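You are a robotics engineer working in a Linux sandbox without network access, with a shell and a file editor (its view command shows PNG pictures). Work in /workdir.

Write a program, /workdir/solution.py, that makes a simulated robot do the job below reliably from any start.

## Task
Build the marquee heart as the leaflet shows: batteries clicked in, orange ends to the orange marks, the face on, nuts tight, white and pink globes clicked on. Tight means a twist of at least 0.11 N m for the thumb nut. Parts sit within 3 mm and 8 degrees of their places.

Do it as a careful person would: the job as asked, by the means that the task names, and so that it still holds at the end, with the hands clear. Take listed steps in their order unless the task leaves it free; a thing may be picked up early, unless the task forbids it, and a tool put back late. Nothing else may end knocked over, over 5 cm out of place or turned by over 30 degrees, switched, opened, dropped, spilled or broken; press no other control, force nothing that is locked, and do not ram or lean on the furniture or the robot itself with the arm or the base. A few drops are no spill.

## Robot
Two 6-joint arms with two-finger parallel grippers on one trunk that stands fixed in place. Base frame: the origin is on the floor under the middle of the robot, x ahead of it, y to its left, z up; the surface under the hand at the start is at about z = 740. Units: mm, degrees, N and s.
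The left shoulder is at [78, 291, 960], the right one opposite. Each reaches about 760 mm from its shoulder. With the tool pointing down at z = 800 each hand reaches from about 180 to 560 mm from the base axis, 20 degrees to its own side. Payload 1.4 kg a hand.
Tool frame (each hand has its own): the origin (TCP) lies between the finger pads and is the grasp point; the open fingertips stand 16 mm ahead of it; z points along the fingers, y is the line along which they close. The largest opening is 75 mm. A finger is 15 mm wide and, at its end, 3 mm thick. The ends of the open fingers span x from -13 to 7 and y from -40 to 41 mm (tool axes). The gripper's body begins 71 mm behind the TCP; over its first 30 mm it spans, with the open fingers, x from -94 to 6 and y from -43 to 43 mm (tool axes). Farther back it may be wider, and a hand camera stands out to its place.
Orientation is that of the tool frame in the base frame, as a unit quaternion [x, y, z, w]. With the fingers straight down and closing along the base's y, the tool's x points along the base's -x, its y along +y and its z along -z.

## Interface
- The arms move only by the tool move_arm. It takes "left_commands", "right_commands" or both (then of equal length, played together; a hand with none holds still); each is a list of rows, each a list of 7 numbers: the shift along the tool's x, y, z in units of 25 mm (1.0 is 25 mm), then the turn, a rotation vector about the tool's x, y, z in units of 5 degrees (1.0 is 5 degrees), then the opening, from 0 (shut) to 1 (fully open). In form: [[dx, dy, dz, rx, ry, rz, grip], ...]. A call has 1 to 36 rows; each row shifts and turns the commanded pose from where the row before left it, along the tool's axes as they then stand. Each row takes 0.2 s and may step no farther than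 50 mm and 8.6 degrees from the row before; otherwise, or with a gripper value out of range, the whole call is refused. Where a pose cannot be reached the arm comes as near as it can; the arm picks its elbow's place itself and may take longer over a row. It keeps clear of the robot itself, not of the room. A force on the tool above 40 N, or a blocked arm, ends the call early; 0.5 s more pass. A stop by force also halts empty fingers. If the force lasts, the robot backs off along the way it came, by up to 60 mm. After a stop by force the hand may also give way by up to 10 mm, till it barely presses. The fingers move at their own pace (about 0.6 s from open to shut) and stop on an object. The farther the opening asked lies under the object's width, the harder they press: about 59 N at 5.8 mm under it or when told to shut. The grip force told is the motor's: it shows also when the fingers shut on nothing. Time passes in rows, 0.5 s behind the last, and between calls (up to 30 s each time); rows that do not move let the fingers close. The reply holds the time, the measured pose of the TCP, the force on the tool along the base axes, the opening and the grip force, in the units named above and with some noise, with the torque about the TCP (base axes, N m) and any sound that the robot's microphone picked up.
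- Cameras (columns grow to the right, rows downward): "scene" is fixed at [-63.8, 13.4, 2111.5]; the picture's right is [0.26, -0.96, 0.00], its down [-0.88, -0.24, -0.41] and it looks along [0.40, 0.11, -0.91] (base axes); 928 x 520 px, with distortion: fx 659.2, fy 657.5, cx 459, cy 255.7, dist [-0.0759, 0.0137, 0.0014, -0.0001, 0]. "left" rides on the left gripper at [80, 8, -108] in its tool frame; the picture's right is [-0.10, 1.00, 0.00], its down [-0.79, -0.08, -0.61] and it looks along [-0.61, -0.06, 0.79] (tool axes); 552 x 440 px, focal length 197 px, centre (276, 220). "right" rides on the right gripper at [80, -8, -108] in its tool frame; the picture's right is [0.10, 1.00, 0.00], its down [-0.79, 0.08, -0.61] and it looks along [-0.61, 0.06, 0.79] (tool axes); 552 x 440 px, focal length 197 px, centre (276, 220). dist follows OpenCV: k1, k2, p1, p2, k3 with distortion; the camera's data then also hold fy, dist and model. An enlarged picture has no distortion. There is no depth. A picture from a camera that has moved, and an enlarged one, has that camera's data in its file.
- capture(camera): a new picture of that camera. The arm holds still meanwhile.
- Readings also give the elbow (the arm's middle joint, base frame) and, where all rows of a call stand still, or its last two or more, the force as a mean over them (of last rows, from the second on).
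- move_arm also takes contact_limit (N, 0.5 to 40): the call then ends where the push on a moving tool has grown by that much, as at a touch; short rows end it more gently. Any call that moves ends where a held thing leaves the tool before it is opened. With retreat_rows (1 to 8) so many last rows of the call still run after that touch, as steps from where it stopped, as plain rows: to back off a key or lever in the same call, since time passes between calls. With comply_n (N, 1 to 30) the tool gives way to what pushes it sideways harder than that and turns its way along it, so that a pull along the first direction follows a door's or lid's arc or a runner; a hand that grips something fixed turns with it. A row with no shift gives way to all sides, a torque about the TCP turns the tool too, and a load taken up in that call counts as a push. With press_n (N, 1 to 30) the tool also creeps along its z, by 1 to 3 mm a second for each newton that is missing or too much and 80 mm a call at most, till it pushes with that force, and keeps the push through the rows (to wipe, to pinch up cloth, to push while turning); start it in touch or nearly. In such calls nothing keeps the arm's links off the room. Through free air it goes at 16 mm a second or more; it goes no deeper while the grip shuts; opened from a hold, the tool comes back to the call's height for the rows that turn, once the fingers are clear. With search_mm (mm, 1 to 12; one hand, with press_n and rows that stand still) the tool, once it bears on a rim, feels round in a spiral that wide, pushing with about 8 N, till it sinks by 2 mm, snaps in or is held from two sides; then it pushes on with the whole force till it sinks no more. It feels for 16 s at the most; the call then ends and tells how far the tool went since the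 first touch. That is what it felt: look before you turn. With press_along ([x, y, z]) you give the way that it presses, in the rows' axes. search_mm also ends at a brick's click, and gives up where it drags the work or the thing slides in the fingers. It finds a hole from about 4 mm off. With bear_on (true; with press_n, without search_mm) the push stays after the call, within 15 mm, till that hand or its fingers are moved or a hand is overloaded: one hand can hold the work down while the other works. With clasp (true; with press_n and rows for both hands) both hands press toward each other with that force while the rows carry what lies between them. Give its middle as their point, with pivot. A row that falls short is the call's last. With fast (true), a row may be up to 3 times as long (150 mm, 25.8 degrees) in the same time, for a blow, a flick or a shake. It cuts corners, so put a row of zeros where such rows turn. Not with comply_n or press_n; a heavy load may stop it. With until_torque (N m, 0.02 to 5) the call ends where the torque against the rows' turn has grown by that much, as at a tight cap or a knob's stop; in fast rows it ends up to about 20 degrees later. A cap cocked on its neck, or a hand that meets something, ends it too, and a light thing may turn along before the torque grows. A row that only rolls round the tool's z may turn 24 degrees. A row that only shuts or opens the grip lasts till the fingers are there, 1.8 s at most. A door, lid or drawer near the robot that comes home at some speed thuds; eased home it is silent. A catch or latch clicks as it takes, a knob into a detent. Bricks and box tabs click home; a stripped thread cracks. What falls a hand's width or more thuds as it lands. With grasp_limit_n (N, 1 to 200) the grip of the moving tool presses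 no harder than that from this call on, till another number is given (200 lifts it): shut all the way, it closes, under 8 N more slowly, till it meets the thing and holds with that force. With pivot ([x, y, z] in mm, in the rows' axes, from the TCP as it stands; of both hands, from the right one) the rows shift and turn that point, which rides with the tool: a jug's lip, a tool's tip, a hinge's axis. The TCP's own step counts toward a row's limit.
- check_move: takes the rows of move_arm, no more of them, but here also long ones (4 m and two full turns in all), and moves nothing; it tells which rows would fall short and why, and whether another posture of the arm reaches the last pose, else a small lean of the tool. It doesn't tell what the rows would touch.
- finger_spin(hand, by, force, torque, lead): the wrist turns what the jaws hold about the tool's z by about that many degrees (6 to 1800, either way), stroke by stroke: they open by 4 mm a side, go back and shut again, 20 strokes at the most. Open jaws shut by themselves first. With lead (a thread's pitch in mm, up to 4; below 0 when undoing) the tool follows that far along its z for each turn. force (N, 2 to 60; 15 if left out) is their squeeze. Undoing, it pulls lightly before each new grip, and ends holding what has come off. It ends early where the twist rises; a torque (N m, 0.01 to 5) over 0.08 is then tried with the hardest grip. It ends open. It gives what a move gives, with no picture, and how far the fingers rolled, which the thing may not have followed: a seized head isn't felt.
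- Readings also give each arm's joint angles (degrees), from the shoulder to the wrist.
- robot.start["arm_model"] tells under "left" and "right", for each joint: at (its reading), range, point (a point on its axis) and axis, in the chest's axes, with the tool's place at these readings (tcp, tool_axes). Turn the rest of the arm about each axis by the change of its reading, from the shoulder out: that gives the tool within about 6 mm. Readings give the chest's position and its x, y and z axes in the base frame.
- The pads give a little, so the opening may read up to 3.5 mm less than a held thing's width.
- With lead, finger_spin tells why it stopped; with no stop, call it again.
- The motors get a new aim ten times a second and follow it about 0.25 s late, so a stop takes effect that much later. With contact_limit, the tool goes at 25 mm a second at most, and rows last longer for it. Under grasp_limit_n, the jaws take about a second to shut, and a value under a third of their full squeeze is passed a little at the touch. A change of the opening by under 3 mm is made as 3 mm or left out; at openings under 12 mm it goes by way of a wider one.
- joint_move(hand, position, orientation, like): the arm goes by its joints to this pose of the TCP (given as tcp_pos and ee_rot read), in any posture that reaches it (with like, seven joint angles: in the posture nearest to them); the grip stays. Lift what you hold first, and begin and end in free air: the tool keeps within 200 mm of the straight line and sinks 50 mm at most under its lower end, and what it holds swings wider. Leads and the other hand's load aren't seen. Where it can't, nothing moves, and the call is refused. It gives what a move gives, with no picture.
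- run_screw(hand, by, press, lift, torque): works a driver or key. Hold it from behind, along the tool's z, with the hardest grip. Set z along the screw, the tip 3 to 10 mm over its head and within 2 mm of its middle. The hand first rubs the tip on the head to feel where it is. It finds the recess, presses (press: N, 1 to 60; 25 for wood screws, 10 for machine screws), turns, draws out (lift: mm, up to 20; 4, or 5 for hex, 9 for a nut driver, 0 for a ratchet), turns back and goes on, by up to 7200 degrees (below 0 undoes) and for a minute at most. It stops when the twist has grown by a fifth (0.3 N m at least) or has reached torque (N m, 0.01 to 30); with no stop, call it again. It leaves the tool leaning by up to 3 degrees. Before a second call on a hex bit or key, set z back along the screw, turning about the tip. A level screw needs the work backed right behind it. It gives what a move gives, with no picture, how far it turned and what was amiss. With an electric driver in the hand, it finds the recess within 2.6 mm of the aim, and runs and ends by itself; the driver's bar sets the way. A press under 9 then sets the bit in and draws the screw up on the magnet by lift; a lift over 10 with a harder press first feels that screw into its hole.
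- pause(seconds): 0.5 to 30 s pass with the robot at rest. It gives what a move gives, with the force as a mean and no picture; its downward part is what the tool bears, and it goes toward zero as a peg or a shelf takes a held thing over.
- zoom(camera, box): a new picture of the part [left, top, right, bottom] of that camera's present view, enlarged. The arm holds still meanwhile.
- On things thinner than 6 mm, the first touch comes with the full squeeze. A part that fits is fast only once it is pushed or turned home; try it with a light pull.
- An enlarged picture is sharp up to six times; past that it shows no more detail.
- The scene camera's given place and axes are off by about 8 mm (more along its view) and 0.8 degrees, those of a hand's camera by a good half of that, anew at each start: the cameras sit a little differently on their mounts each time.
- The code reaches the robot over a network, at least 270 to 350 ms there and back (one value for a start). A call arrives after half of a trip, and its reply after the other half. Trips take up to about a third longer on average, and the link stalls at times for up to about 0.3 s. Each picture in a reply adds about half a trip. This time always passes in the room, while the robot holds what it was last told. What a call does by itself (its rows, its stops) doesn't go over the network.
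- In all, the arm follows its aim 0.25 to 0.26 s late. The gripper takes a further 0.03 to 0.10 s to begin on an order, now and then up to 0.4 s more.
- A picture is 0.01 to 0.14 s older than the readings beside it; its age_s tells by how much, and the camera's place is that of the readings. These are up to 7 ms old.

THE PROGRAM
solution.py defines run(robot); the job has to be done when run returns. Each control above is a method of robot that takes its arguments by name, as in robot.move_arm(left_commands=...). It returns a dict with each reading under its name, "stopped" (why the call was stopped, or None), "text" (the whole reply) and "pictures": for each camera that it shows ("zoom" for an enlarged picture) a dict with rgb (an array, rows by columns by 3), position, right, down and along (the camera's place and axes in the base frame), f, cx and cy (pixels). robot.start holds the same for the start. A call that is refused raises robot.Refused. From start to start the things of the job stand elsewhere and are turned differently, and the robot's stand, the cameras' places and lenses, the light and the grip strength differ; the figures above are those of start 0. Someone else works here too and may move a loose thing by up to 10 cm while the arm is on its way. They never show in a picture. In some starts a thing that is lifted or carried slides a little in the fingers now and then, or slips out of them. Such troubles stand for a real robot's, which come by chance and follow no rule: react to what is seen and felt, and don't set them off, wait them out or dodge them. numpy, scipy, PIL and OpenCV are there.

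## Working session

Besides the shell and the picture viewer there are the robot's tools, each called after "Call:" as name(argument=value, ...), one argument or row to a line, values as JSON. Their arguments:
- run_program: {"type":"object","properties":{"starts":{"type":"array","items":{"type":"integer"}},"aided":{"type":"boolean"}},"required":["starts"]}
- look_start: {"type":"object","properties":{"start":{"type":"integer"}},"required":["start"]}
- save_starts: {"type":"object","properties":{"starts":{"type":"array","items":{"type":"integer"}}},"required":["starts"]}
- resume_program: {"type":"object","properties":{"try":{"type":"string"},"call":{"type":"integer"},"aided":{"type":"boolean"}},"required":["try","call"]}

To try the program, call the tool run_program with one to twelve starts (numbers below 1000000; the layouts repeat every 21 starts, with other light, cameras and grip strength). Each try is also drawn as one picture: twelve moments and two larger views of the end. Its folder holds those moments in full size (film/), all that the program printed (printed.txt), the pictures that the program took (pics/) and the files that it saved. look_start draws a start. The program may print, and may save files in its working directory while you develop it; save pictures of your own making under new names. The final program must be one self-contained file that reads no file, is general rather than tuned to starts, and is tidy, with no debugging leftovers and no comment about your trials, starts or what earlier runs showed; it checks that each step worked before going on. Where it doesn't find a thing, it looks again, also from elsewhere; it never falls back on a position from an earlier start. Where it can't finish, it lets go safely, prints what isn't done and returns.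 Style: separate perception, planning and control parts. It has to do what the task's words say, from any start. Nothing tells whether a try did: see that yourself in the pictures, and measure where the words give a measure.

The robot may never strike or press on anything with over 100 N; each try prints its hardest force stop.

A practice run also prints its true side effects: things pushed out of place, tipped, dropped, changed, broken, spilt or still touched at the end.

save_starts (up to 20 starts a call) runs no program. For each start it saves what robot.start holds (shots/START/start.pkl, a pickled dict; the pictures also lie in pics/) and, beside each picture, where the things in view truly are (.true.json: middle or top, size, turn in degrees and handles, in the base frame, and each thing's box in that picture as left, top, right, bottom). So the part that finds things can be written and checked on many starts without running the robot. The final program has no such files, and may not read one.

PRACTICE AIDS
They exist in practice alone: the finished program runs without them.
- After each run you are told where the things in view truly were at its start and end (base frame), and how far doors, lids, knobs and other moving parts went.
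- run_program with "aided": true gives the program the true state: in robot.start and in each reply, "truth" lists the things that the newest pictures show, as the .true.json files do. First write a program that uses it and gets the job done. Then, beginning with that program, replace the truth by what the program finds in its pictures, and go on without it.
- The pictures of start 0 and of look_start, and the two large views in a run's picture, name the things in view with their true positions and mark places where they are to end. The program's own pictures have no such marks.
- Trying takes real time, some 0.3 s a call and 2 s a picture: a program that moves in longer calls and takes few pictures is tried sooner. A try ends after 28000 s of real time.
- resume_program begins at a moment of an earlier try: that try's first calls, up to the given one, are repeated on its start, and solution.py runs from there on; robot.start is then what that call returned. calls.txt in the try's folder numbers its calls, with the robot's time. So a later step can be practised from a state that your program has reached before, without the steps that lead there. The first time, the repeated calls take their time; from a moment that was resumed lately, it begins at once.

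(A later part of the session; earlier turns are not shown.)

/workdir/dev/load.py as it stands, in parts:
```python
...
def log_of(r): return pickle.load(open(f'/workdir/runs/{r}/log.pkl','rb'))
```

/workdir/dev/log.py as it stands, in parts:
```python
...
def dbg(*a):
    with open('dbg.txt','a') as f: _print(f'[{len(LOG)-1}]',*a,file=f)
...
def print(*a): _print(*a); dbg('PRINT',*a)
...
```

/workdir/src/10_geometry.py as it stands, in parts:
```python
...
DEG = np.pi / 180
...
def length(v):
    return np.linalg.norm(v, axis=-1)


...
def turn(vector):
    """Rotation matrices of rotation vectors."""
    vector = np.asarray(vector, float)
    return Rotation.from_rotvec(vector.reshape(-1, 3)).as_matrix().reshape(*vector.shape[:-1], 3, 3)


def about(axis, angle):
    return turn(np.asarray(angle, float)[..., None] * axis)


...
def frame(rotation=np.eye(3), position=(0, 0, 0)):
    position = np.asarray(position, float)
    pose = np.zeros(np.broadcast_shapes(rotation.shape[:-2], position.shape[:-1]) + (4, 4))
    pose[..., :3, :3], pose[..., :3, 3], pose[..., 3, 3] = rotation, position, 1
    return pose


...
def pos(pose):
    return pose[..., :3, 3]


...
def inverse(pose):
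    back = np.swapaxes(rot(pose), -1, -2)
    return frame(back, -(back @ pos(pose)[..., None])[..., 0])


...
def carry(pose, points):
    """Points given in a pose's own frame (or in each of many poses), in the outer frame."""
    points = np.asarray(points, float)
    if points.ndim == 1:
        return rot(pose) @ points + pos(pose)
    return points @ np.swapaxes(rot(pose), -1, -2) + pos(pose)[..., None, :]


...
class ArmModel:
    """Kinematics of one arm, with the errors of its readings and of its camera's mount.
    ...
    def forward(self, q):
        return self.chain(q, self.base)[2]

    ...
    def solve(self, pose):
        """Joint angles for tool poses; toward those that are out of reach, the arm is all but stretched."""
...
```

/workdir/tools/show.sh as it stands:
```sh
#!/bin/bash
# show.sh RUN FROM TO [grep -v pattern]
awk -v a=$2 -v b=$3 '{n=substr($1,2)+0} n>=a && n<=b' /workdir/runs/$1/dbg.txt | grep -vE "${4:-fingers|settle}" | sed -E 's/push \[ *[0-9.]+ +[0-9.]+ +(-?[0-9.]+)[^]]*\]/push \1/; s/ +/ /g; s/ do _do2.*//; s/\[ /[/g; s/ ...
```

```bash
cd /workdir && W=170 tools/show.sh 024_start430 176 330 "fingers|settle|plan" | head -130
```

```text
[178] hold [4.3 -0.5 11.9] ax [.92 0. -.38] q.98 n115 true [356.0, 45.0, 784.0] tilt 101 yaw 150.0
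[180] hold [4.4 -0.4 11.8] ax [.92 -0. -.39] q.97 n117 true [486.0, -17.0, 780.0] tilt 102 yaw -91.0
[181] measure box [-4.92 1.81 -4.48 .47 1.11 -.98] q.27 n597
[181] FAILED the box isn't where it was < measure_box offer <genexpr> click_in persist
[181] PRINT battery 2: the box isn't where it was
[185] hold [4.3 -0.5 11.9] ax [.92 0. -.39] q1.00 n116 true [358.0, 47.0, 771.0] tilt 102 yaw 150.0
[190] refresh battery True [351.5 48.3 748.5] ax [-.87 .49 .03] q.96 1 true [359.0, 44.0, 747.0] tilt 111 yaw 151.0
[230] SEARCH battery () [[351.0, 48.0, 749.0]]
[232] refresh battery True [351. 48.7 748.5] ax [-.87 .49 .03] q.98 2 true [359.0, 44.0, 747.0] tilt 111 yaw 151.0
[237] hold [3.9 -0.5 12.5] ax [.87 0. -.49] q.98 n110 true [357.0, 43.0, 786.0] tilt 107 yaw 150.0
[239] hold [4. -0.6 12.3] ax [.87 0. -.49] q.87 n111 true [480.0, -21.0, 779.0] tilt 98 yaw -92.0
[240] measure box [-.18 .35 -.72 .05 .11 .11] q.69 n607
[241] offset [-0.6 -0.5 14.3]
[242] offset [0.2 0.4 5.7]
[243] push -3. off [-0.3 0.5 0.3] F [1. 0.2 2.4] M [-.02 .04 -.05] w 12.8
[243] offset [-0.3 0.5 6.]
[244] push -10 off [-1.2 0.1 1.2] F [-1. -0.3 12.4] M [-.07 .23 -.01] w 12.6
[245] push -17 off [-4.1 0.6 -1.4] F [-0.7 -1.7 18.] M [.02 .31 .04] w 12.6
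[246] push -23 off [-7.7 -0.3 -5.1] F [-0.1 -1.9 25.6] M [0.1 .36 .06] w 12.6
[247] push -28 off [-12.1 0.5 -11.5] F [-0.3 -2.1 29.4] M [.16 .43 .08] w 12.6
[248] push -32 off [-13.3 1. -13.] F [-2.5 -3.4 33.8] M [.16 .41 .07] w 12.6
[249] push 0 off [-1.9 2. 3.8] F [-1.9 -1.9 1.] M [.09 .04 .07] w 12.6
[251] hold [4.2 -0.6 12.] ax [.87 0. -.49] q.76 n110 true [476.0, -27.0, 772.0] tilt 99 yaw -92.0
[252] measure box [-1.15 -.23 3.21 .24 -.41 3.05] q.13 n623
[252] FAILED the box isn't where it was < measure_box offer <genexpr> click_in persist
[252] PRINT battery 2: the box isn't where it was
[256] hold [3.9 -0.5 12.4] ax [.87 0. -.49] q1.00 n110 true [362.0, 46.0, 775.0] tilt 108 yaw 150.0
[261] refresh battery True [356.1 54.7 749.] ax [-.87 .49 .03] q.97 1 true [363.0, 50.0, 747.0] tilt 69 yaw 151.0
[301] SEARCH battery () [[356.0, 55.0, 749.0]]
[303] refresh battery True [355.7 55. 747.6] ax [-.87 .49 .03] q.98 2 true [363.0, 50.0, 747.0] tilt 69 yaw 151.0
[310] hold [4.1 -0.4 14.9] ax [.93 .01 -.38] q1.00 n126 true [363.0, 50.0, 781.0] tilt 51 yaw 150.0
[312] hold [4.2 -0.5 14.8] ax [.93 .01 -.38] q.98 n128 true [475.0, -46.0, 778.0] tilt 52 yaw -97.0
[313] measure box [-.54 .18 3.96 -1.87 1.12 .15] q.71 n623
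[314] offset [-0.2 -0.5 14.8]
[315] offset [0.3 0.3 5.5]
[316] push -3. off [0.2 0.2 0.] F [-0.7 -0.2 3.1] M [-.04 0. 0.] w 12.6
[316] offset [0.2 0.2 5.6]
[317] SOUND snap
[317] push -10 off [-1.1 -0.2 -0.2] F [-1. -1.2 11.7] M [0. .07 0.] w 12.6
[318] push 0 off [-1.2 -0.3 2.6] F [0.6 -1.3 0.] M [.01 .07 .01] w 12.6
[321] measure box [-1.43 -1.11 5.23 -1.73 1.23 -.03] q.74 n610
[322] inspect [0.3 0.4 2.6 -0.6 -1. 0.1] true [474.0, -46.0, 760.0] tilt 53 yaw -97.0
[322] ===== the face call 322 t 612.5
[327] measure face [1.83 -.09 -.22 -0.2 -.08 .06] q.78 n361
```

```bash
cd /workdir && cat tools/q.py tools/pics.py; python tools/pics.py 3 0.8 024_start425:1318,1320,1323 024_start430:140,141,153; cat > /tmp/t4.py <<'E'
exec(open('/workdir/dev/load.py').read())
L=log_of('024_start425')
for n in (1319,1321,1322):
    e=L[n]; r=e['reply']; print(n,r['right_tcp_pos'],r['right_joint angles'],r['right_ft_force'],r['right_wrist_torque'],r['stopped'])
    if 'move' in e: print(e['move']['pose'])
e=L[1321]; P=L[1319]['move']['pose']
for row in e['args']['right_commands']:
    P=P@frame(turn(np.array(row[3:6])*5*DEG),np.array(row[:3])*25); print(pos(P),P[:3,2],P[:3,0],row[6])
for t in L[0]['reply']['truth']:
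    if 'globe' not in t['name']: print({k:t[k] for k in t if k!='box'})
E
python /tmp/t4.py
```

```text
import pickle,sys,numpy as np
np.set_printoptions(precision=1,suppress=True,linewidth=200)
L=pickle.load(open(f'/workdir/runs/{sys.argv[1]}/log.pkl','rb'))
known=('z of','mean force','_tcp_pos','_ee_rot','_ft_force','_wrist_torque','_grip_width','_grasp_force','_joint angles','_elbow','time','text','pictures','stopped','truth','chest position','chest axes')
for n in range(int(sys.argv[2]),int(sys.argv[3])+1):
    e=L[n]; r=e['reply']
    if e['name']!='move_arm': continue
    h='left' if 'left_commands' in e['args'] else 'right'; m=e.get('move')
    print(n,h[0],len(e['args'][h+'_commands']),r['time'],np.array(r[h+'_joint angles']),np.array(r[h+'_tcp_pos']).round(),np.array(r[h+'_ft_force']).round(),r[h+'_grip_width'],*(['aim',np.degrees(m['aim']).round(),'miss',m['miss'][:3].round()] if m else []),{k[:60]:str(v)[:80] for k,v in r.items() if not k.endswith(known)} or '')
# pics.py cols scale RUN:n,n,n RUN:n ...  -> /tmp/m.png
import sys,os,pickle
from PIL import Image,ImageDraw
cols,scale=int(sys.argv[1]),float(sys.argv[2]); ims=[]
for a in sys.argv[3:]:
    run,ns=a.split(':'); d='/workdir/runs/'+run; log=pickle.load(open(d+'/log.pkl','rb'))
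    files=sorted((f for f in os.listdir(d+'/pics') if f.endswith('.png')),key=lambda f:int(f.split('_')[0]))
    files=files[-sum(len(x['reply']['pictures']) for x in log[1:]):]
    for n in map(int,ns.split(',')):
        while not log[n]['reply']['pictures']: n-=1
        im=Image.open(d+'/pics/'+files[sum(len(x['reply']['pictures']) for x in log[1:n])]).convert('RGB').resize((int(552*scale),int(440*scale)),Image.LANCZOS)
        ImageDraw.Draw(im).text((3,3),str(n),fill=(0,255,0)); ims.append(im)
w,h=ims[0].size; W=Image.new('RGB',(w*cols,h*-(-len(ims)//cols)))
for k,i in enumerate(ims): W.paste(i,(k%cols*w,k//cols*h))
W.save('/tmp/m.png')
1319 [660.2, -193.8, 804.4] [0.6, 74.4, 0.0, 35.4, 53.8, 68.2, 112.0] [3.9, -1.1, 0.0] [-0.07, -0.04, -0.02] None
[[   0.35    0.92    0.17  653.36]
 [   0.84   -0.39    0.37 -198.02]
 [   0.41    0.01   -0.91  794.28]
 [   0.      0.      0.      1.  ]]
1321 [630.6, -194.1, 770.6] [2.9, 76.7, 0.0, 33.3, 55.4, 77.9, 76.6] [-2.3, 0.3, -2.9] [0.03, 0.06, 0.04] stopped in row 18 (right hand): the force on the tool passed its limit at 40 N (the readings are from after the stop); the commanded pose is now the measured one
1322 [637.1, -251.1, 853.1] [9.0, 59.1, 0.0, 48.1, 51.3, 118.6, 77.4] [9.1, 1.5, 1.2] [0.01, 0.04, 0.02] None
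[[  -0.16    0.94    0.31  628.41]
 [   0.86    0.29   -0.43 -257.82]
 [  -0.49    0.19   -0.85  842.7 ]
 [   0.      0.      0.      1.  ]]
[ 656.22 -194.02  808.75] [ 0.18  0.36 -0.92] [0.31 0.86 0.4 ] 0.4666666666666667
[ 651.59 -193.75  794.49] [ 0.16  0.35 -0.92] [0.29 0.87 0.39] 0.4666666666666667
[ 651.66 -193.72  794.44] [ 0.17  0.35 -0.92] [0.26 0.89 0.38] 0.4666666666666667
[ 652.87 -193.7   794.61] [ 0.18  0.33 -0.93] [0.21 0.91 0.37] 0.4666666666666667
[ 652.14 -193.64  794.37] [ 0.18  0.33 -0.93] [0.18 0.92 0.36] 0.4666666666666667
[ 652.27 -193.58  794.31] [ 0.18  0.32 -0.93] [0.14 0.93 0.34] 0.4666666666666667
[ 653.33 -193.57  794.49] [ 0.19  0.31 -0.93] [0.1  0.94 0.33] 0.4666666666666667
[ 652.61 -193.49  794.23] [ 0.2   0.3  -0.93] [0.06 0.95 0.31] 0.4666666666666667
[ 653.76 -193.45  794.42] [ 0.21  0.29 -0.94] [0.01 0.96 0.29] 0.4666666666666667
[ 653.92 -193.41  794.4 ] [ 0.21  0.28 -0.94] [-0.02  0.96  0.28] 0.4666666666666667
[ 654.15 -193.34  794.39] [ 0.22  0.27 -0.94] [-0.07  0.96  0.26] 0.4666666666666667
[ 654.4  -193.27  794.39] [ 0.23  0.26 -0.94] [-0.11  0.97  0.24] 0.4666666666666667
[ 654.65 -193.2   794.4 ] [ 0.24  0.24 -0.94] [-0.16  0.96  0.21] 0.4666666666666667
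[ 654.91 -193.12  794.42] [ 0.24  0.23 -0.94] [-0.2   0.96  0.19] 0.4666666666666667
[ 655.18 -193.04  794.45] [ 0.25  0.22 -0.94] [-0.25  0.96  0.16] 0.4666666666666667
[ 655.45 -192.95  794.49] [ 0.26  0.21 -0.94] [-0.29  0.95  0.13] 0.4666666666666667
[ 658.56 -192.85  801.69] [ 0.28  0.2  -0.94] [-0.35  0.93  0.09] 0.4666666666666667
[ 661.61 -192.77  809.27] [ 0.3   0.19 -0.93] [-0.39  0.92  0.06] 0.4666666666666667
[ 661.89 -192.64  809.36] [ 0.31  0.18 -0.93] [-0.42  0.91  0.03] 0.4666666666666667
[ 659.25 -192.5   805.75] [ 0.31  0.16 -0.94] [-0.47  0.88 -0.01] 0.4666666666666667
[ 659.53 -192.37  805.86] [ 0.32  0.15 -0.93] [-0.51  0.86 -0.03] 0.4666666666666667
[ 659.8  -192.22  805.99] [ 0.33  0.14 -0.93] [-0.54  0.84 -0.06] 0.4666666666666667
[ 660.15 -192.02  806.17] [ 0.34  0.13 -0.93] [-0.58  0.8  -0.1 ] 0.4666666666666667
[ 660.41 -191.85  806.33] [ 0.35  0.12 -0.93] [-0.61  0.78 -0.13] 0.4666666666666667
[ 660.75 -191.62  806.55] [ 0.36  0.1  -0.93] [-0.65  0.74 -0.17] 0.4666666666666667
[ 660.99 -191.44  806.72] [ 0.37  0.09 -0.92] [-0.68  0.71 -0.2 ] 0.4666666666666667
[ 661.23 -191.25  806.91] [ 0.38  0.08 -0.92] [-0.7   0.67 -0.23] 0.4666666666666667
[ 661.54 -190.97  807.17] [ 0.39  0.07 -0.92] [-0.73  0.63 -0.26] 0.4666666666666667
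[ 661.76 -190.76  807.38] [ 0.4   0.06 -0.91] [-0.75  0.59 -0.29] 0.4666666666666667
[ 662.06 -190.47  807.91] [ 0.41  0.05 -0.91] [-0.78  0.54 -0.32] 0.4666666666666667
[ 662.35 -190.16  808.57] [ 0.42  0.04 -0.9 ] [-0.8   0.49 -0.36] 0.4666666666666667
[ 662.63 -189.84  809.25] [ 0.44  0.02 -0.9 ] [-0.82  0.43 -0.38] 0.4666666666666667
[ 662.88 -189.51  809.94] [ 0.45  0.01 -0.89] [-0.83  0.38 -0.41] 0.4666666666666667
[ 663.16 -189.07  810.82] [ 0.46 -0.   -0.89] [-0.84  0.3  -0.44] 0.4666666666666667
[ 663.41 -188.62  811.7 ] [ 0.48 -0.02 -0.88] [-0.85  0.23 -0.47] 0.4666666666666667
[ 663.62 -188.15  812.6 ] [ 0.49 -0.03 -0.87] [-0.86  0.15 -0.49] 0.4666666666666667
{'name': 'heart back box', 'centre': [415.0, 40.0, 758.0], 'size': [236.0, 214.0, 37.0], 'yaw': -90.0, 'tilt': 0, 'foot_top_z': [740.0, 777.0]}
{'name': 'red heart face', 'centre': [444.0, 350.0, 749.0], 'size': [236.0, 214.0, 18.0], 'yaw': -47.0, 'tilt': 0, 'foot_top_z': [740.0, 758.0]}
{'name': 'battery', 'centre': [336.0, -81.0, 755.0], 'size': [50.0, 14.0, 14.0], 'yaw': 0.0, 'tilt': 10, 'foot_top_z': [747.0, 763.0]}
{'name': 'battery', 'centre': [336.0, -125.0, 755.0], 'size': [50.0, 14.0, 14.0], 'yaw': 0.0, 'tilt': 10, 'foot_top_z': [747.0, 763.0]}
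```

View /tmp/m.png

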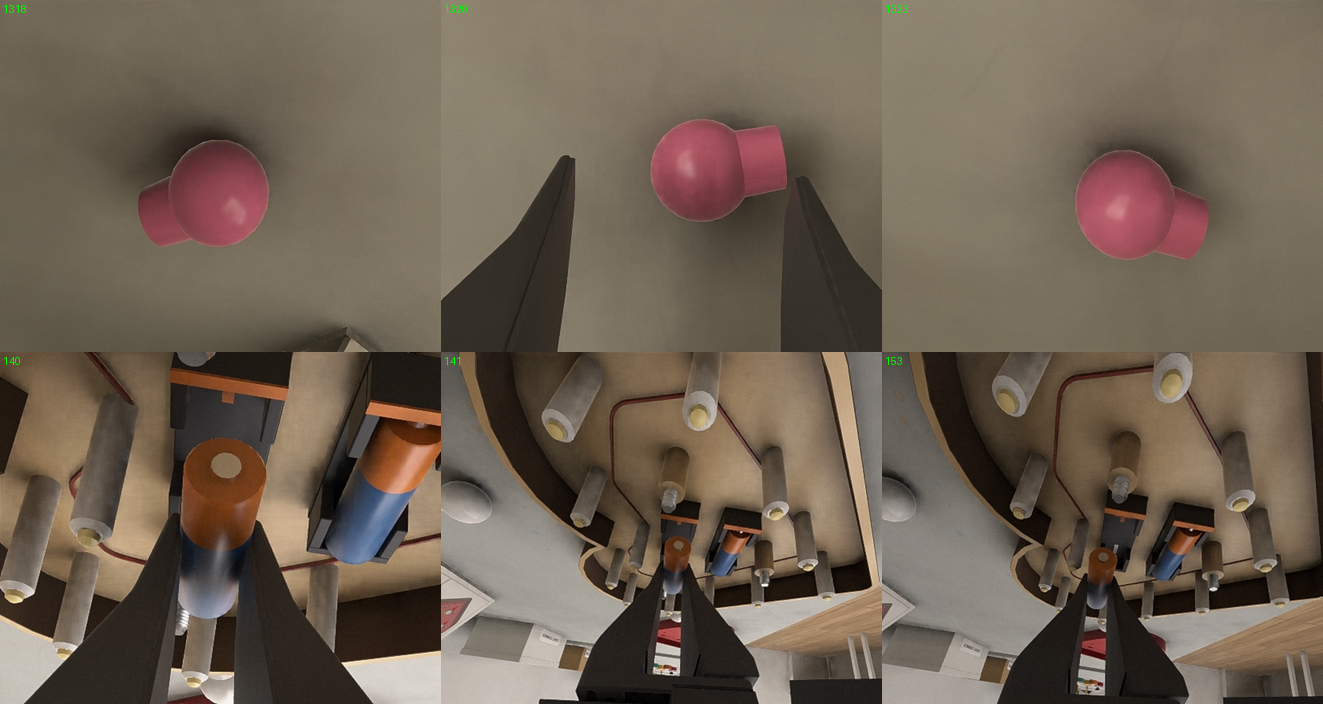

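```bash
cd /workdir && cat > /tmp/t5.py <<'E'
exec(open('/workdir/dev/load.py').read())
L=log_of('024_start425')
print(L[1321]['reply']['text'][:1500])
print(L[1320]['reply'].get('time'),L[1319]['reply'].get('time'))
L=log_of('024_start430')
for n in range(85,325):
    e=L[n]
    if not e['reply']['pictures']: continue
    T=e['reply']['truth']; b=[t for t in T if 'back box' in t['name']]; c=[t for t in T if t['name']=='battery' and t['centre'][2]>762]
    if b and c:
        B=frame(about(Z,b[0]['yaw']*DEG),b[0]['centre']); print(n,b[0]['centre'],b[0]['yaw'],b[0]['tilt'],carry(inverse(B),c[0]['centre']),c[0]['yaw'])
E
python /tmp/t5.py; cat tools/clicks.py; grep -c "doesn't click" runs/02[1-4]*/dbg.txt | grep -v ":0"
```

```text
time: 2619.8
left_tcp_pos: [241.8, 383.5, 1024.1]
left_ee_rot: [-0.223, 0.969, 0.02, 0.104]
left_ft_force: [0.7, -0.6, 0.5]
left_wrist_torque: [0.02, -0.02, 0.0]
left_grip_width: 32.0
left_grasp_force: 0.1
left_joint angles: [-25.1, -16.2, 0.0, 107.4, 76.6, 89.8, 0.9]
left_elbow: [11.0, 277.0, 1213.1]
right_tcp_pos: [630.6, -194.1, 770.6]
right_ee_rot: [0.58, 0.798, 0.161, 0.03]
right_ft_force: [-2.3, 0.3, -2.9]
right_wrist_torque: [0.03, 0.06, 0.04]
right_grip_width: 35.9
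right_grasp_force: 0.0
right_joint angles: [2.9, 76.7, 0.0, 33.3, 55.4, 77.9, 76.6]
right_elbow: [336.9, -286.2, 1021.0]
right joints allow a turn about the tool's z of: [40.0, -10.0]
chest position: [0.0, 0.0, 960.1]
chest axes: [[1.0, 0.0, 0.0], [0.0, 1.0, 0.0], [0.0, 0.0, 1.0]]
stops so far: 1, the hardest at 40 N
stopped in row 18 (right hand): the force on the tool passed its limit at 40 N (the readings are from after the stop); the commanded pose is now the measured one
None 2613.9
88 [465.0, -10.0, 758.0] -90.0 0 [119. -80.  33.] 1.0
90 [465.0, -10.0, 758.0] -90.0 0 [ 1. -9. 23.] -89.0
91 [465.0, -10.0, 758.0] -90.0 0 [ 1. -9. 23.] -89.0
96 [465.0, -10.0, 758.0] -90.0 0 [-2. -8. 20.] -90.0
97 [465.0, -10.0, 758.0] -90.0 0 [-2. -8. 20.] -90.0
117 [465.0, -9.0, 758.0] -90.0 0 [166. -81.  36.] 0.0
119 [465.0, -9.0, 758.0] -90.0 0 [ -68. -102.   14.] 149.0
132 [465.0, -9.0, 758.0] -90.0 0 [ -63. -102.   28.] 150.0
134 [465.0, -9.0, 758.0] -90.0 0 [ 5. 29. 21.] -90.0
135 [465.0, -9.0, 758.0] -90.0 0 [ 5. 29. 21.] -90.0
140 [465.0, -9.0, 758.0] -90.0 0 [ 5. 28. 18.] -90.0
141 [465.0, -9.0, 758.0] -90.0 0 [ 5. 28. 18.] -90.0
152 [459.0, -14.0, 758.0] -91.0 0 [-2.65 36.96 25.  ] -90.0
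153 [459.0, -14.0, 758.0] -91.0 0 [-2.65 36.96 25.  ] -90.0
166 [450.0, -19.0, 758.0] -91.0 0 [-71.45 -89.26  13.  ] 150.0
178 [450.0, -19.0, 758.0] -91.0 0 [-62.35 -95.1   26.  ] 150.0
180 [450.0, -19.0, 758.0] -91.0 0 [-2.63 35.96 22.  ] -91.0
181 [450.0, -19.0, 758.0] -91.0 0 [-2.63 35.96 22.  ] -91.0
185 [450.0, -19.0, 758.0] -91.0 0 [-64.38 -93.14  13.  ] 150.0
237 [450.0, -19.0, 758.0] -91.0 0 [-60.37 -94.07  28.  ] 150.0
239 [450.0, -19.0, 758.0] -91.0 0 [ 1.48 30.03 21.  ] -92.0
240 [450.0, -19.0, 758.0] -91.0 0 [ 1.48 30.03 21.  ] -92.0
251 [446.0, -26.0, 770.0] -92.0 6 [ 0.21 -6.   -6.  ] -92.0
252 [446.0, -26.0, 770.0] -92.0 6 [ 0.21 -6.   -6.  ] -92.0
256 [445.0, -41.0, 764.0] -97.0 2 [-76.24 -92.98  11.  ] 150.0
310 [445.0, -41.0, 764.0] -97.0 2 [-80.33 -92.48  17.  ] 150.0
312 [445.0, -41.0, 764.0] -97.0 2 [ 1.31 30.39 14.  ] -97.0
313 [445.0, -41.0, 764.0] -97.0 2 [ 1.31 30.39 14.  ] -97.0
import glob,re,sys,numpy as np
num=lambda s:np.array(re.findall(r'-?\d+\.?\d*',s),float)
for d in sorted(sum((glob.glob(f'/workdir/runs/{b}_*') for b in sys.argv[1:]),[])):
    L=open(d+'/dbg.txt').read().split('\n'); step=''; out=[]; gl=[]
    for i,l in enumerate(L):
        if '=====' in l: step=l.split('=====')[1].split('call')[0].strip()
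        if ' hold ' in l and 'ax' in l: h=num(l.split('hold')[1])
        if 'SOUND' in l and 'snap' in l:
            p=[x for x in L[i:i+3] if ' push ' in x]
            f=f"{-num(p[0].split('push')[1])[2]:.0f}" if p else '?'
            q=[x for x in L[i-2:i] if ' push ' in x]; F=f"{num(q[-1].split(' F ')[1])[2]:.0f}" if q else '?'
            if 'batt' in step: out.append(f"{f}(>{F} x{h[0]:.0f})")
            else: gl.append(f)
    print(d[-3:],*out,'| globes',*gl)
runs/023_start335/dbg.txt:4
runs/024_start430/dbg.txt:2
```

View /workdir/runs/024_start425/film.png

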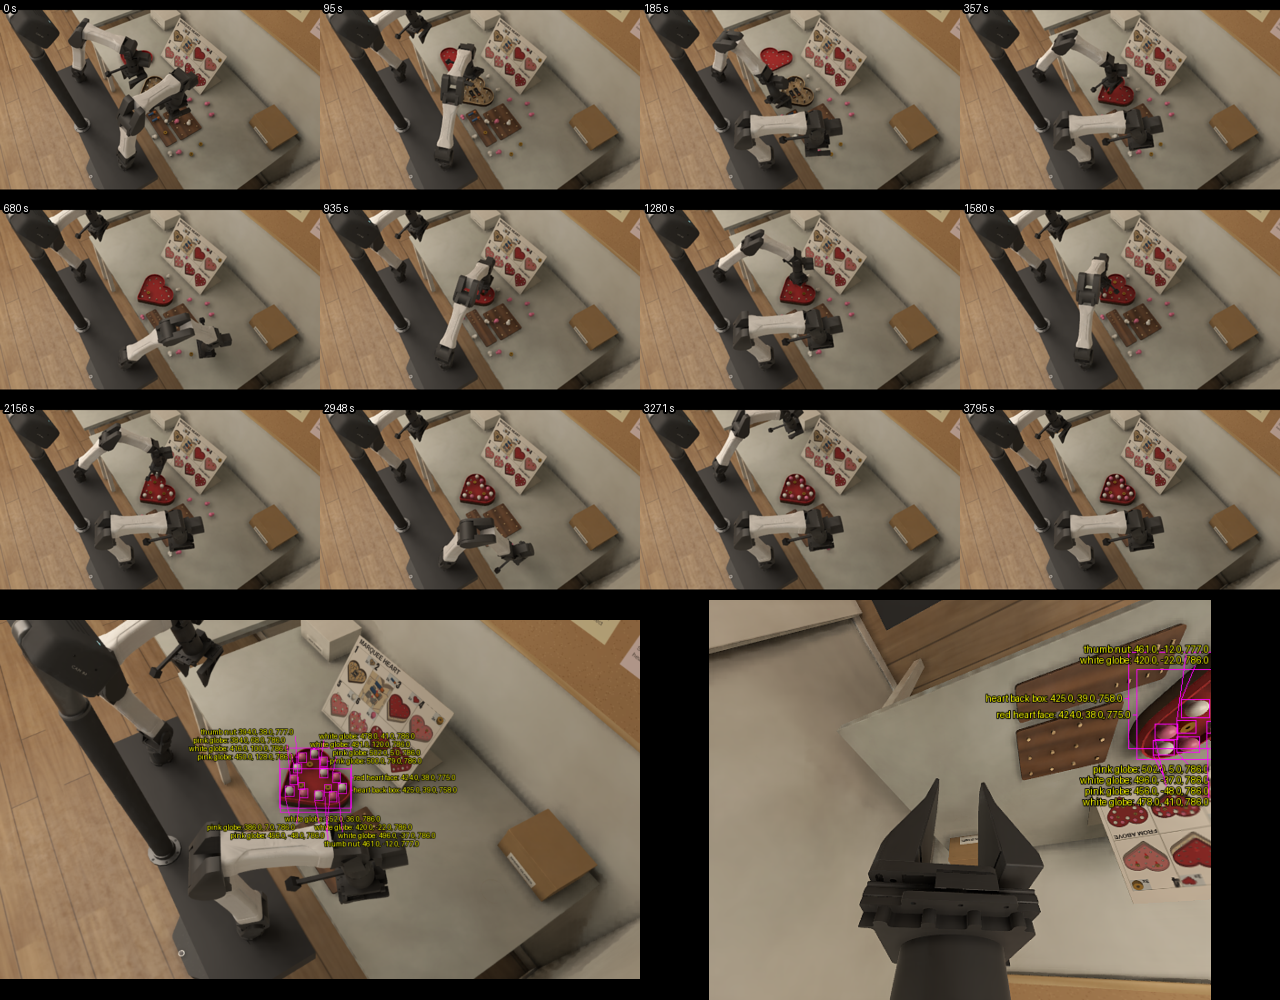

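```bash
cd /workdir && cat > /tmp/t6.py <<'E'
exec(open('/workdir/dev/load.py').read())
L=log_of('024_start425'); m=ArmModel('right',L[0]['reply']); aim=L[1319]['move']['aim']; P=m.forward(aim); print(aim/DEG, L[1320]['view']['errors'][:6]/DEG)
for row in L[1321]['args']['right_commands'][:24]:
    P=P@frame(turn(np.array(row[3:6])*5*DEG),np.array(row[:3])*25); print(pos(P),m.solve(P)/DEG)
D=[]
for d in sorted(_g.glob('/workdir/runs/02[34]_*')):
    for n,e in enumerate(log_of(d.split('/')[-1])):
        if 'move' in e and e['move']['pose'][2,3]>785:
            h=e['move']['hand']; D.append((e['move']['q'][2]/DEG,length(e['reply'][h+'_ft_force'])))
D=np.array(D)
for a in range(24,50,2):
    s=(D[:,0]>=a)&(D[:,0]<a+2)
    if s.any(): print(a,s.sum(),np.percentile(D[s,1],[50,90,100]))
E
python /tmp/t6.py; python tools/clicks.py 021 023 024
```

```text
[  0.51  74.03  36.32  53.74  22.11 112.39] [-0.26  0.92 -0.57  5.12  0.61  3.44]
[ 658.89 -190.21  818.28] [  1.09  73.06  34.8   55.37  21.16 110.7 ]
[ 655.9  -190.23  803.59] [  1.16  74.67  34.39  55.15  20.67 108.93]
[ 655.98 -190.19  803.55] [  1.24  74.81  33.97  55.15  20.19 107.17]
[ 657.16 -190.11  803.86] [  1.37  75.02  33.33  54.85  19.46 104.54]
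[ 656.46 -190.09  803.54] [  1.46  75.16  32.91  55.07  18.98 102.79]
[ 656.59 -190.03  803.48] [  1.6   75.37  32.27  55.07  18.26 100.18]
[ 657.62 -189.96  803.78] [ 1.7  75.5  31.84 54.81 17.78 98.45]
[ 656.93 -189.92  803.45] [ 1.86 75.7  31.21 55.03 17.05 95.85]
[ 658.06 -189.82  803.76] [ 2.03 75.89 30.59 54.74 16.33 93.27]
[ 658.21 -189.77  803.77] [ 2.15 76.01 30.19 54.71 15.85 91.55]
[ 658.44 -189.69  803.78] [ 2.33 76.17 29.6  54.65 15.13 88.99]
[ 658.68 -189.61  803.8 ] [ 2.53 76.32 29.05 54.56 14.4  86.43]
[ 658.93 -189.53  803.84] [ 2.73 76.45 28.55 54.45 13.68 83.89]
[ 659.18 -189.44  803.89] [ 2.94 76.56 28.09 54.31 12.95 81.36]
[ 659.44 -189.34  803.95] [ 3.16 76.63 27.69 54.14 12.22 78.83]
[ 659.7  -189.23  804.02] [ 3.4  76.67 27.36 53.93 11.5  76.32]
[ 661.96 -188.96  811.52] [ 3.72 75.94 27.05 53.57 10.52 72.98]
[ 664.12 -188.7   819.4 ] [ 3.98 75.13 26.92 53.25  9.79 70.49]
[ 664.38 -188.56  819.53] [ 4.24 75.03 26.89 52.87  9.05 68.01]
[ 662.17 -188.56  815.63] [ 4.6  74.82 27.71 52.28  8.07 64.72]
[ 662.42 -188.41  815.78] [ 4.89 74.61 27.92 51.77  7.33 62.26]
[ 662.67 -188.26  815.93] [ 5.18 74.35 28.23 51.2   6.58 59.8 ]
[ 662.99 -188.03  816.15] [ 5.59 73.94 28.79 50.36  5.59 56.54]
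[ 663.22 -187.86  816.33] [ 5.9  73.59 29.32 49.68  4.83 54.11]
28 1 [3.47 3.47 3.47]
30 1 [1.76 1.76 1.76]
32 11 [ 5.01 10.19 10.75]
34 11 [4.   8.42 8.42]
36 10 [5.9  7.42 8.48]
38 21 [ 2.22  7.57 12.03]
40 39 [ 3.27 10.09 12.47]
42 92 [ 4.08  8.43 11.84]
44 151 [ 2.77  6.61 11.38]
46 155 [ 2.63  7.35 14.14]
48 149 [ 3.46  7.75 12.17]
210 10(>3 x-2) 28(>27 x-6) | globes
211 17(>11 x-0) 10(>4 x-1) | globes 17 17 17 17 17 17 17 17 17 17 17 17
212 10(>4 x-3) 10(>3 x-4) | globes 17 17 17 17 17 10 17 17 17 17 17 17
213 10(>3 x-3) 10(>2 x0) | globes 10 17 17 10 17 17 17 17 17 17 17
215 10(>4 x-2) 17(>9 x-2) | globes 17 17 17 17 17 17 17 17 17 10 17 17
216 | globes
217 10(>4 x-0) 17(>12 x1) | globes
219 10(>3 x-2) 10(>3 x-1) | globes 17 17 17 17 17 17 17 17 17 17 17 17
221 17(>12 x-1) 10(>4 x-0) | globes
223 10(>4 x-4) 17(>9 x-1) | globes 17 17 17 17 17 17 17 17 17 17 10 17
224 10(>4 x-1) 10(>4 x-3) | globes 17 17 17 17 17 17 17 10 17 17 17 17
227 17(>11 x-2) 10(>3 x-1) | globes 17 10 17 17 17 17 17 17 17 17 17 17
315 10(>3 x-2) 10(>3 x-4) | globes
318 10(>3 x-3) 17(>9 x-0) | globes 10 17 17 17 17 17 17 10 17 10 17
319 10(>2 x-3) 10(>3 x-4) | globes 17 17 17 17 17 17 17 17 17 17 17 17
321 10(>3 x-4) 10(>4 x-2) | globes 17 17 17 17 17 17 17 17 17 17 10 17
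322 10(>3 x-3) 10(>4 x-1) | globes 17 17 17 17 17 17 17 10 17 17 17 17
326 10(>2 x-1) 10(>4 x1) | globes 17 17 17 17 17 17 17 17 10 17 17 17
330 23(>16 x-2) 17(>9 x-3) | globes 17 17 17 17 17 10 17 17 17 17 17 17
331 10(>3 x-2) 10(>4 x-4) | globes 17 17 17 17 17 17 10 17 17 17 17 17
332 10(>2 x-3) 17(>10 x-4) | globes 17 17 17 17 17 17 17 17 10 17 17 17
333 10(>2 x-1) 10(>4 x-2) | globes 17 17 17 17 17
334 10(>2 x-2) 10(>3 x-3) | globes 17 17 10 17 17 17 17 17 17 17 17 10
335 10(>3 x-2) 17(>11 x-2) | globes 17 17 17 17 17 17 17 17 17 17 17 17
420 10(>3 x-4) 10(>2 x-2) | globes 17 10 17 10 10 10 10 17 17 17 10 17
421 10(>3 x2) 10(>3 x2) | globes 17 10 10 17 17 17 10 17 17 17
422 10(>2 x-1) 10(>4 x-1) | globes 17 17 10 17 17 17 17 17 17 17 17 10
423 17(>9 x2) 10(>4 x2) | globes 17 17 10 17 17 17 17 17 17 17 17 17
425 10(>4 x1) 10(>2 x1) | globes 17 17 17 17 17 17 17 17 17 17 17 17
428 17(>11 x1) 10(>3 x3) | globes 17 17 17 17 17 17 10 10 17 17 17 17
429 17(>12 x2) 10(>2 x-1) | globes 10 17 17 17 10 17 10 10 10 17 17 17
430 10(>3 x1) 10(>3 x4) | globes
432 10(>3 x0) 10(>3 x0) | globes 17 17 17 17 17 17 17 17 17 17 17 17
433 10(>3 x3) 10(>4 x3) | globes 17 17 17 17 17 17 17 17 17 17 17 17
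434 10(>4 x2) 10(>2 x2) | globes 17 17 17 17 17 17 17 17 17 17 17 17
438 10(>4 x1) 10(>2 x0) | globes 17 17 17 17 17 10 17 10 17 17 17
```

```bash
cd /workdir && cat > tools/batt.py <<'E'
import glob,re,sys,numpy as np
num=lambda s:np.array(re.findall(r'-?\d+\.?\d*',s),float)
R=[]
for d in sorted(sum((glob.glob(f'/workdir/runs/{b}_*') for b in sys.argv[1:]),[])):
    L=open(d+'/dbg.txt').read().split('\n'); step=''
    for i,l in enumerate(L):
        if '=====' in l: step=l.split('=====')[1].split('call')[0].strip()
        if 'batt' not in step: continue
        if ' plan ' in l: arm=l.split('battery')[1][1]; pl=num(l.split('place')[1])
        if ' hold ' in l and 'ax' in l: h=num(l.split('hold')[1])
        if ' offset ' in l: o=num(l.split('offset')[1])
        if ' push ' in l and num(l.split('push')[1])[2]==-10:
            f=0
            for x in L[i-1:i+9]:
                if ' push ' in x and num(x.split('push')[1])[2]==0: break
                if 'snap' in x: f=-num(L[L.index(x)+1].split('push')[1])[2]
            a=h[[3,5]]; a=a*np.sign(a[0]); dn=np.array([-a[1],a[0]])
            zs=np.linspace(16,0,33); P=np.r_[np.c_[np.full(33,5.8),zs],np.c_[-4.5-.85*(16-zs),zs],np.c_[np.linspace(-4.5,5.8,20),np.full(20,16)]]-h[[0,2]]
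            al,de=P@a,P@dn; k=de>-4.1
            ins=[num(x.split('inspect')[1])[0] for x in L[i:i+14] if 'inspect' in x]
            R.append((al[k].min(),f"{d[-3:]} b{step[-1]} {arm} f{f:2.0f} x{h[0]:4.1f} z{h[2]:4.1f} lean{np.degrees(np.arcsin(-a[1])):4.0f} or{np.sign(h[3]):2.0f} back{al[k].min():5.1f} front{al[k].max():5.1f} dep{de.max():4.1f} oz{o[2]:4.1f}"+(' <<<' if f==0 or f>20 else '')))
R.sort()
for i in range(0,len(R),2): print(*(r[1].ljust(80) for r in R[i:i+2]))
E
python tools/batt.py 021 023 024
```

```text
430 b2 R f 0 x 3.3 z11.4 lean  29 or 1 back -9.8 front  5.1 dep 5.2 oz 4.8 <<<   430 b2 R f 0 x 3.3 z11.5 lean  29 or 1 back -9.7 front  5.1 dep 5.1 oz 5.3 <<<  
430 b2 R f 0 x 4.0 z12.3 lean  29 or 1 back -9.7 front  4.2 dep 4.1 oz 6.0 <<<   434 b1 L f10 x 2.4 z12.0 lean  23 or-1 back -9.5 front  5.3 dep 5.0 oz 4.6      
433 b2 L f10 x 2.6 z12.4 lean  24 or-1 back -9.2 front  5.3 dep 4.6 oz 4.9       428 b2 L f10 x 3.3 z12.1 lean  32 or-1 back -9.2 front  5.4 dep 4.6 oz 4.9      
433 b1 L f10 x 2.9 z12.7 lean  24 or-1 back -9.2 front  5.0 dep 4.2 oz 4.3       430 b2 R f10 x 4.2 z14.8 lean  22 or 1 back -9.2 front  3.3 dep 1.7 oz 5.6      
335 b2 L f17 x-2.1 z12.0 lean   1 or-1 back -9.2 front  7.9 dep 4.1 oz 4.3       227 b1 L f17 x-1.5 z10.9 lean   9 or-1 back -8.9 front  8.0 dep 6.1 oz 8.5      
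434 b2 L f10 x 2.1 z11.2 lean  31 or-1 back -8.9 front  6.6 dep 6.0 oz 6.8       438 b1 L f10 x 1.3 z11.2 lean  24 or-1 back -8.9 front  6.6 dep 6.2 oz 5.7      
331 b1 L f10 x-1.9 z12.0 lean   2 or-1 back -8.9 front  7.8 dep 4.2 oz 4.2       430 b1 L f10 x 1.2 z11.1 lean  24 or-1 back -8.8 front  6.7 dep 6.3 oz 4.3      
330 b1 L f23 x-2.5 z11.5 lean   2 or-1 back -8.7 front  8.4 dep 4.7 oz 7.6 <<<   210 b1 L f10 x-1.7 z12.6 lean   2 or-1 back -8.6 front  7.6 dep 3.6 oz 3.5      
319 b2 L f10 x-4.0 z11.7 lean  -7 or-1 back -8.6 front 10.2 dep 4.3 oz 3.7       425 b1 L f10 x 1.1 z11.5 lean  24 or-1 back -8.6 front  6.9 dep 6.0 oz 4.9      
321 b2 L f10 x-2.2 z12.2 lean   2 or-1 back -8.5 front  8.2 dep 4.1 oz 4.3       425 b2 L f10 x 1.0 z11.7 lean  24 or-1 back -8.5 front  6.9 dep 5.9 oz 5.0      
423 b1 L f17 x 1.8 z12.4 lean  25 or-1 back -8.5 front  6.1 dep 5.0 oz 5.3       422 b1 L f10 x-1.2 z12.0 lean   9 or-1 back -8.3 front  7.7 dep 5.1 oz 4.9      
423 b2 L f10 x 2.4 z13.3 lean  24 or-1 back -8.3 front  5.5 dep 3.9 oz 4.7       429 b1 L f17 x 2.3 z13.4 lean  25 or-1 back -8.2 front  5.7 dep 3.8 oz 4.4      
421 b2 L f10 x 2.2 z13.7 lean  24 or-1 back -8.0 front  5.6 dep 3.6 oz 4.2       421 b1 L f10 x 1.5 z13.2 lean  24 or-1 back -7.8 front  6.4 dep 4.3 oz 4.8      
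211 b2 L f10 x-0.7 z11.9 lean  16 or-1 back -7.8 front  7.8 dep 5.7 oz 4.7       428 b1 L f17 x 0.7 z12.7 lean  21 or-1 back -7.7 front  7.0 dep 4.9 oz 7.5      
438 b2 L f10 x 0.3 z12.0 lean  24 or-1 back -7.7 front  7.7 dep 5.9 oz 4.8       432 b1 L f10 x 0.3 z12.1 lean  24 or-1 back -7.6 front  7.7 dep 5.8 oz 4.6      
432 b2 L f10 x 0.5 z13.6 lean  17 or-1 back -7.5 front  6.7 dep 3.9 oz 4.1       217 b1 L f10 x-0.4 z13.6 lean  11 or-1 back -7.4 front  7.0 dep 3.5 oz 4.5      
319 b1 L f10 x-2.7 z13.3 lean   1 or-1 back -7.2 front  8.6 dep 2.9 oz 4.5       211 b1 L f17 x-0.5 z12.9 lean  17 or-1 back -7.1 front  7.8 dep 4.8 oz 7.9      
331 b2 L f10 x-4.1 z11.5 lean   2 or-1 back -7.1 front 10.1 dep 4.9 oz 4.2       335 b2 L f 0 x-5.2 z10.7 lean  -0 or-1 back -6.9 front 11.0 dep 5.3 oz 8.8 <<<  
335 b2 L f 0 x-5.2 z10.7 lean  -0 or-1 back -6.9 front 11.0 dep 5.3 oz 8.9 <<<   332 b1 L f10 x-3.2 z13.1 lean   1 or-1 back -6.8 front  9.0 dep 3.0 oz 5.2      
333 b1 L f10 x-1.3 z12.7 lean  16 or-1 back -6.7 front  8.6 dep 5.2 oz 5.0       315 b1 L f10 x-2.3 z14.5 lean   2 or-1 back -6.3 front  8.2 dep 1.7 oz 3.9      
326 b1 L f10 x-0.9 z12.6 lean  24 or-1 back -6.3 front  9.0 dep 5.8 oz 6.0       321 b1 L f10 x-4.1 z12.7 lean   2 or-1 back -6.2 front 10.0 dep 3.6 oz 4.2      
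213 b2 L f10 x 0.5 z13.2 lean  32 or-1 back -6.2 front  8.6 dep 5.2 oz 5.6       227 b2 L f10 x-1.2 z14.7 lean   9 or-1 back -6.2 front  7.8 dep 2.4 oz 5.3      
335 b1 L f10 x-1.6 z14.6 lean   9 or-1 back -6.2 front  8.1 dep 2.5 oz 4.4       326 b2 L f10 x 0.9 z14.8 lean  25 or-1 back -6.1 front  7.1 dep 3.1 oz 4.4      
213 b1 L f10 x-3.1 z11.5 lean  16 or-1 back -6.1 front 10.3 dep 6.7 oz 5.2       212 b1 L f10 x-2.9 z12.9 lean  10 or-1 back -6.0 front  9.5 dep 4.6 oz 5.1      
422 b2 L f10 x-1.0 z15.2 lean   9 or-1 back -6.0 front  7.4 dep 1.8 oz 5.1       217 b2 L f17 x 0.7 z13.8 lean  32 or-1 back -6.0 front  8.5 dep 4.6 oz 6.6      
322 b2 L f10 x-1.0 z14.3 lean  18 or-1 back -5.6 front  8.4 dep 3.7 oz 4.5       330 b2 L f17 x-3.4 z14.3 lean   3 or-1 back -5.6 front  9.4 dep 2.2 oz 5.2      
322 b1 L f10 x-2.8 z12.5 lean  17 or-1 back -5.5 front 10.1 dep 5.9 oz 4.7       429 b2 L f10 x-0.7 z14.9 lean  19 or-1 back -5.4 front  8.2 dep 3.1 oz 5.0      
332 b2 L f17 x-3.9 z12.8 lean   9 or-1 back -5.2 front 10.5 dep 4.7 oz 5.2       221 b1 L f17 x-1.1 z14.3 lean  24 or-1 back -4.9 front  9.3 dep 4.4 oz 7.4      
223 b2 L f17 x-1.3 z15.3 lean  17 or-1 back -4.9 front  8.6 dep 2.7 oz 4.9       420 b1 L f10 x-3.8 z14.5 lean   3 or-1 back -4.8 front  9.8 dep 2.0 oz 4.6      
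318 b1 L f10 x-3.1 z13.3 lean  17 or-1 back -4.8 front 10.5 dep 5.2 oz 4.9       318 b2 L f17 x-0.1 z14.7 lean  32 or-1 back -4.8 front  9.3 dep 4.2 oz 4.5      
333 b2 L f10 x-1.9 z15.1 lean  16 or-1 back -4.6 front  9.0 dep 2.9 oz 5.0       334 b1 L f10 x-1.9 z14.1 lean  25 or-1 back -4.4 front 10.2 dep 5.0 oz 5.0      
219 b1 L f10 x-1.8 z15.2 lean  17 or-1 back -4.3 front  9.2 dep 3.0 oz 4.6       219 b2 L f10 x-0.7 z14.8 lean  32 or-1 back -4.3 front 10.2 dep 4.5 oz 4.2      
334 b2 L f10 x-3.2 z13.6 lean  17 or-1 back -4.2 front 10.7 dep 5.0 oz 5.0       215 b1 L f10 x-1.6 z15.8 lean  17 or-1 back -4.1 front  8.9 dep 2.4 oz 4.8      
224 b1 L f10 x-1.4 z15.2 lean  24 or-1 back -4.1 front  9.7 dep 3.7 oz 5.0       420 b2 L f10 x-2.1 z16.8 lean   9 or-1 back -4.0 front  8.7 dep 0.5 oz 5.6      
221 b2 L f10 x-0.4 z15.7 lean  32 or-1 back -3.9 front  9.6 dep 3.5 oz 4.7       223 b1 L f10 x-3.5 z14.4 lean  16 or-1 back -3.6 front 10.9 dep 4.1 oz 3.6      
215 b2 L f17 x-1.5 z17.7 lean  16 or-1 back -2.9 front  8.7 dep 0.4 oz 4.5       224 b2 L f10 x-3.4 z14.9 lean  24 or-1 back -2.8 front 11.8 dep 4.7 oz 5.1      
212 b2 L f10 x-4.1 z16.2 lean   9 or-1 back -2.4 front 10.6 dep 1.3 oz 5.0       335 b2 L f 0 x-7.1 z13.8 lean   2 or-1 back -2.4 front 13.0 dep 2.6 oz 6.5 <<<  
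335 b2 L f 0 x-7.1 z13.9 lean   2 or-1 back -2.3 front 13.1 dep 2.6 oz 6.5 <<<   210 b2 L f28 x-6.4 z14.3 lean  10 or-1 back -1.8 front 13.1 dep 3.8 oz 6.7 <<<  
315 b2 L f10 x-4.4 z17.9 lean   1 or-1 back -1.7 front 10.3 dep-1.7 oz 4.4      
```

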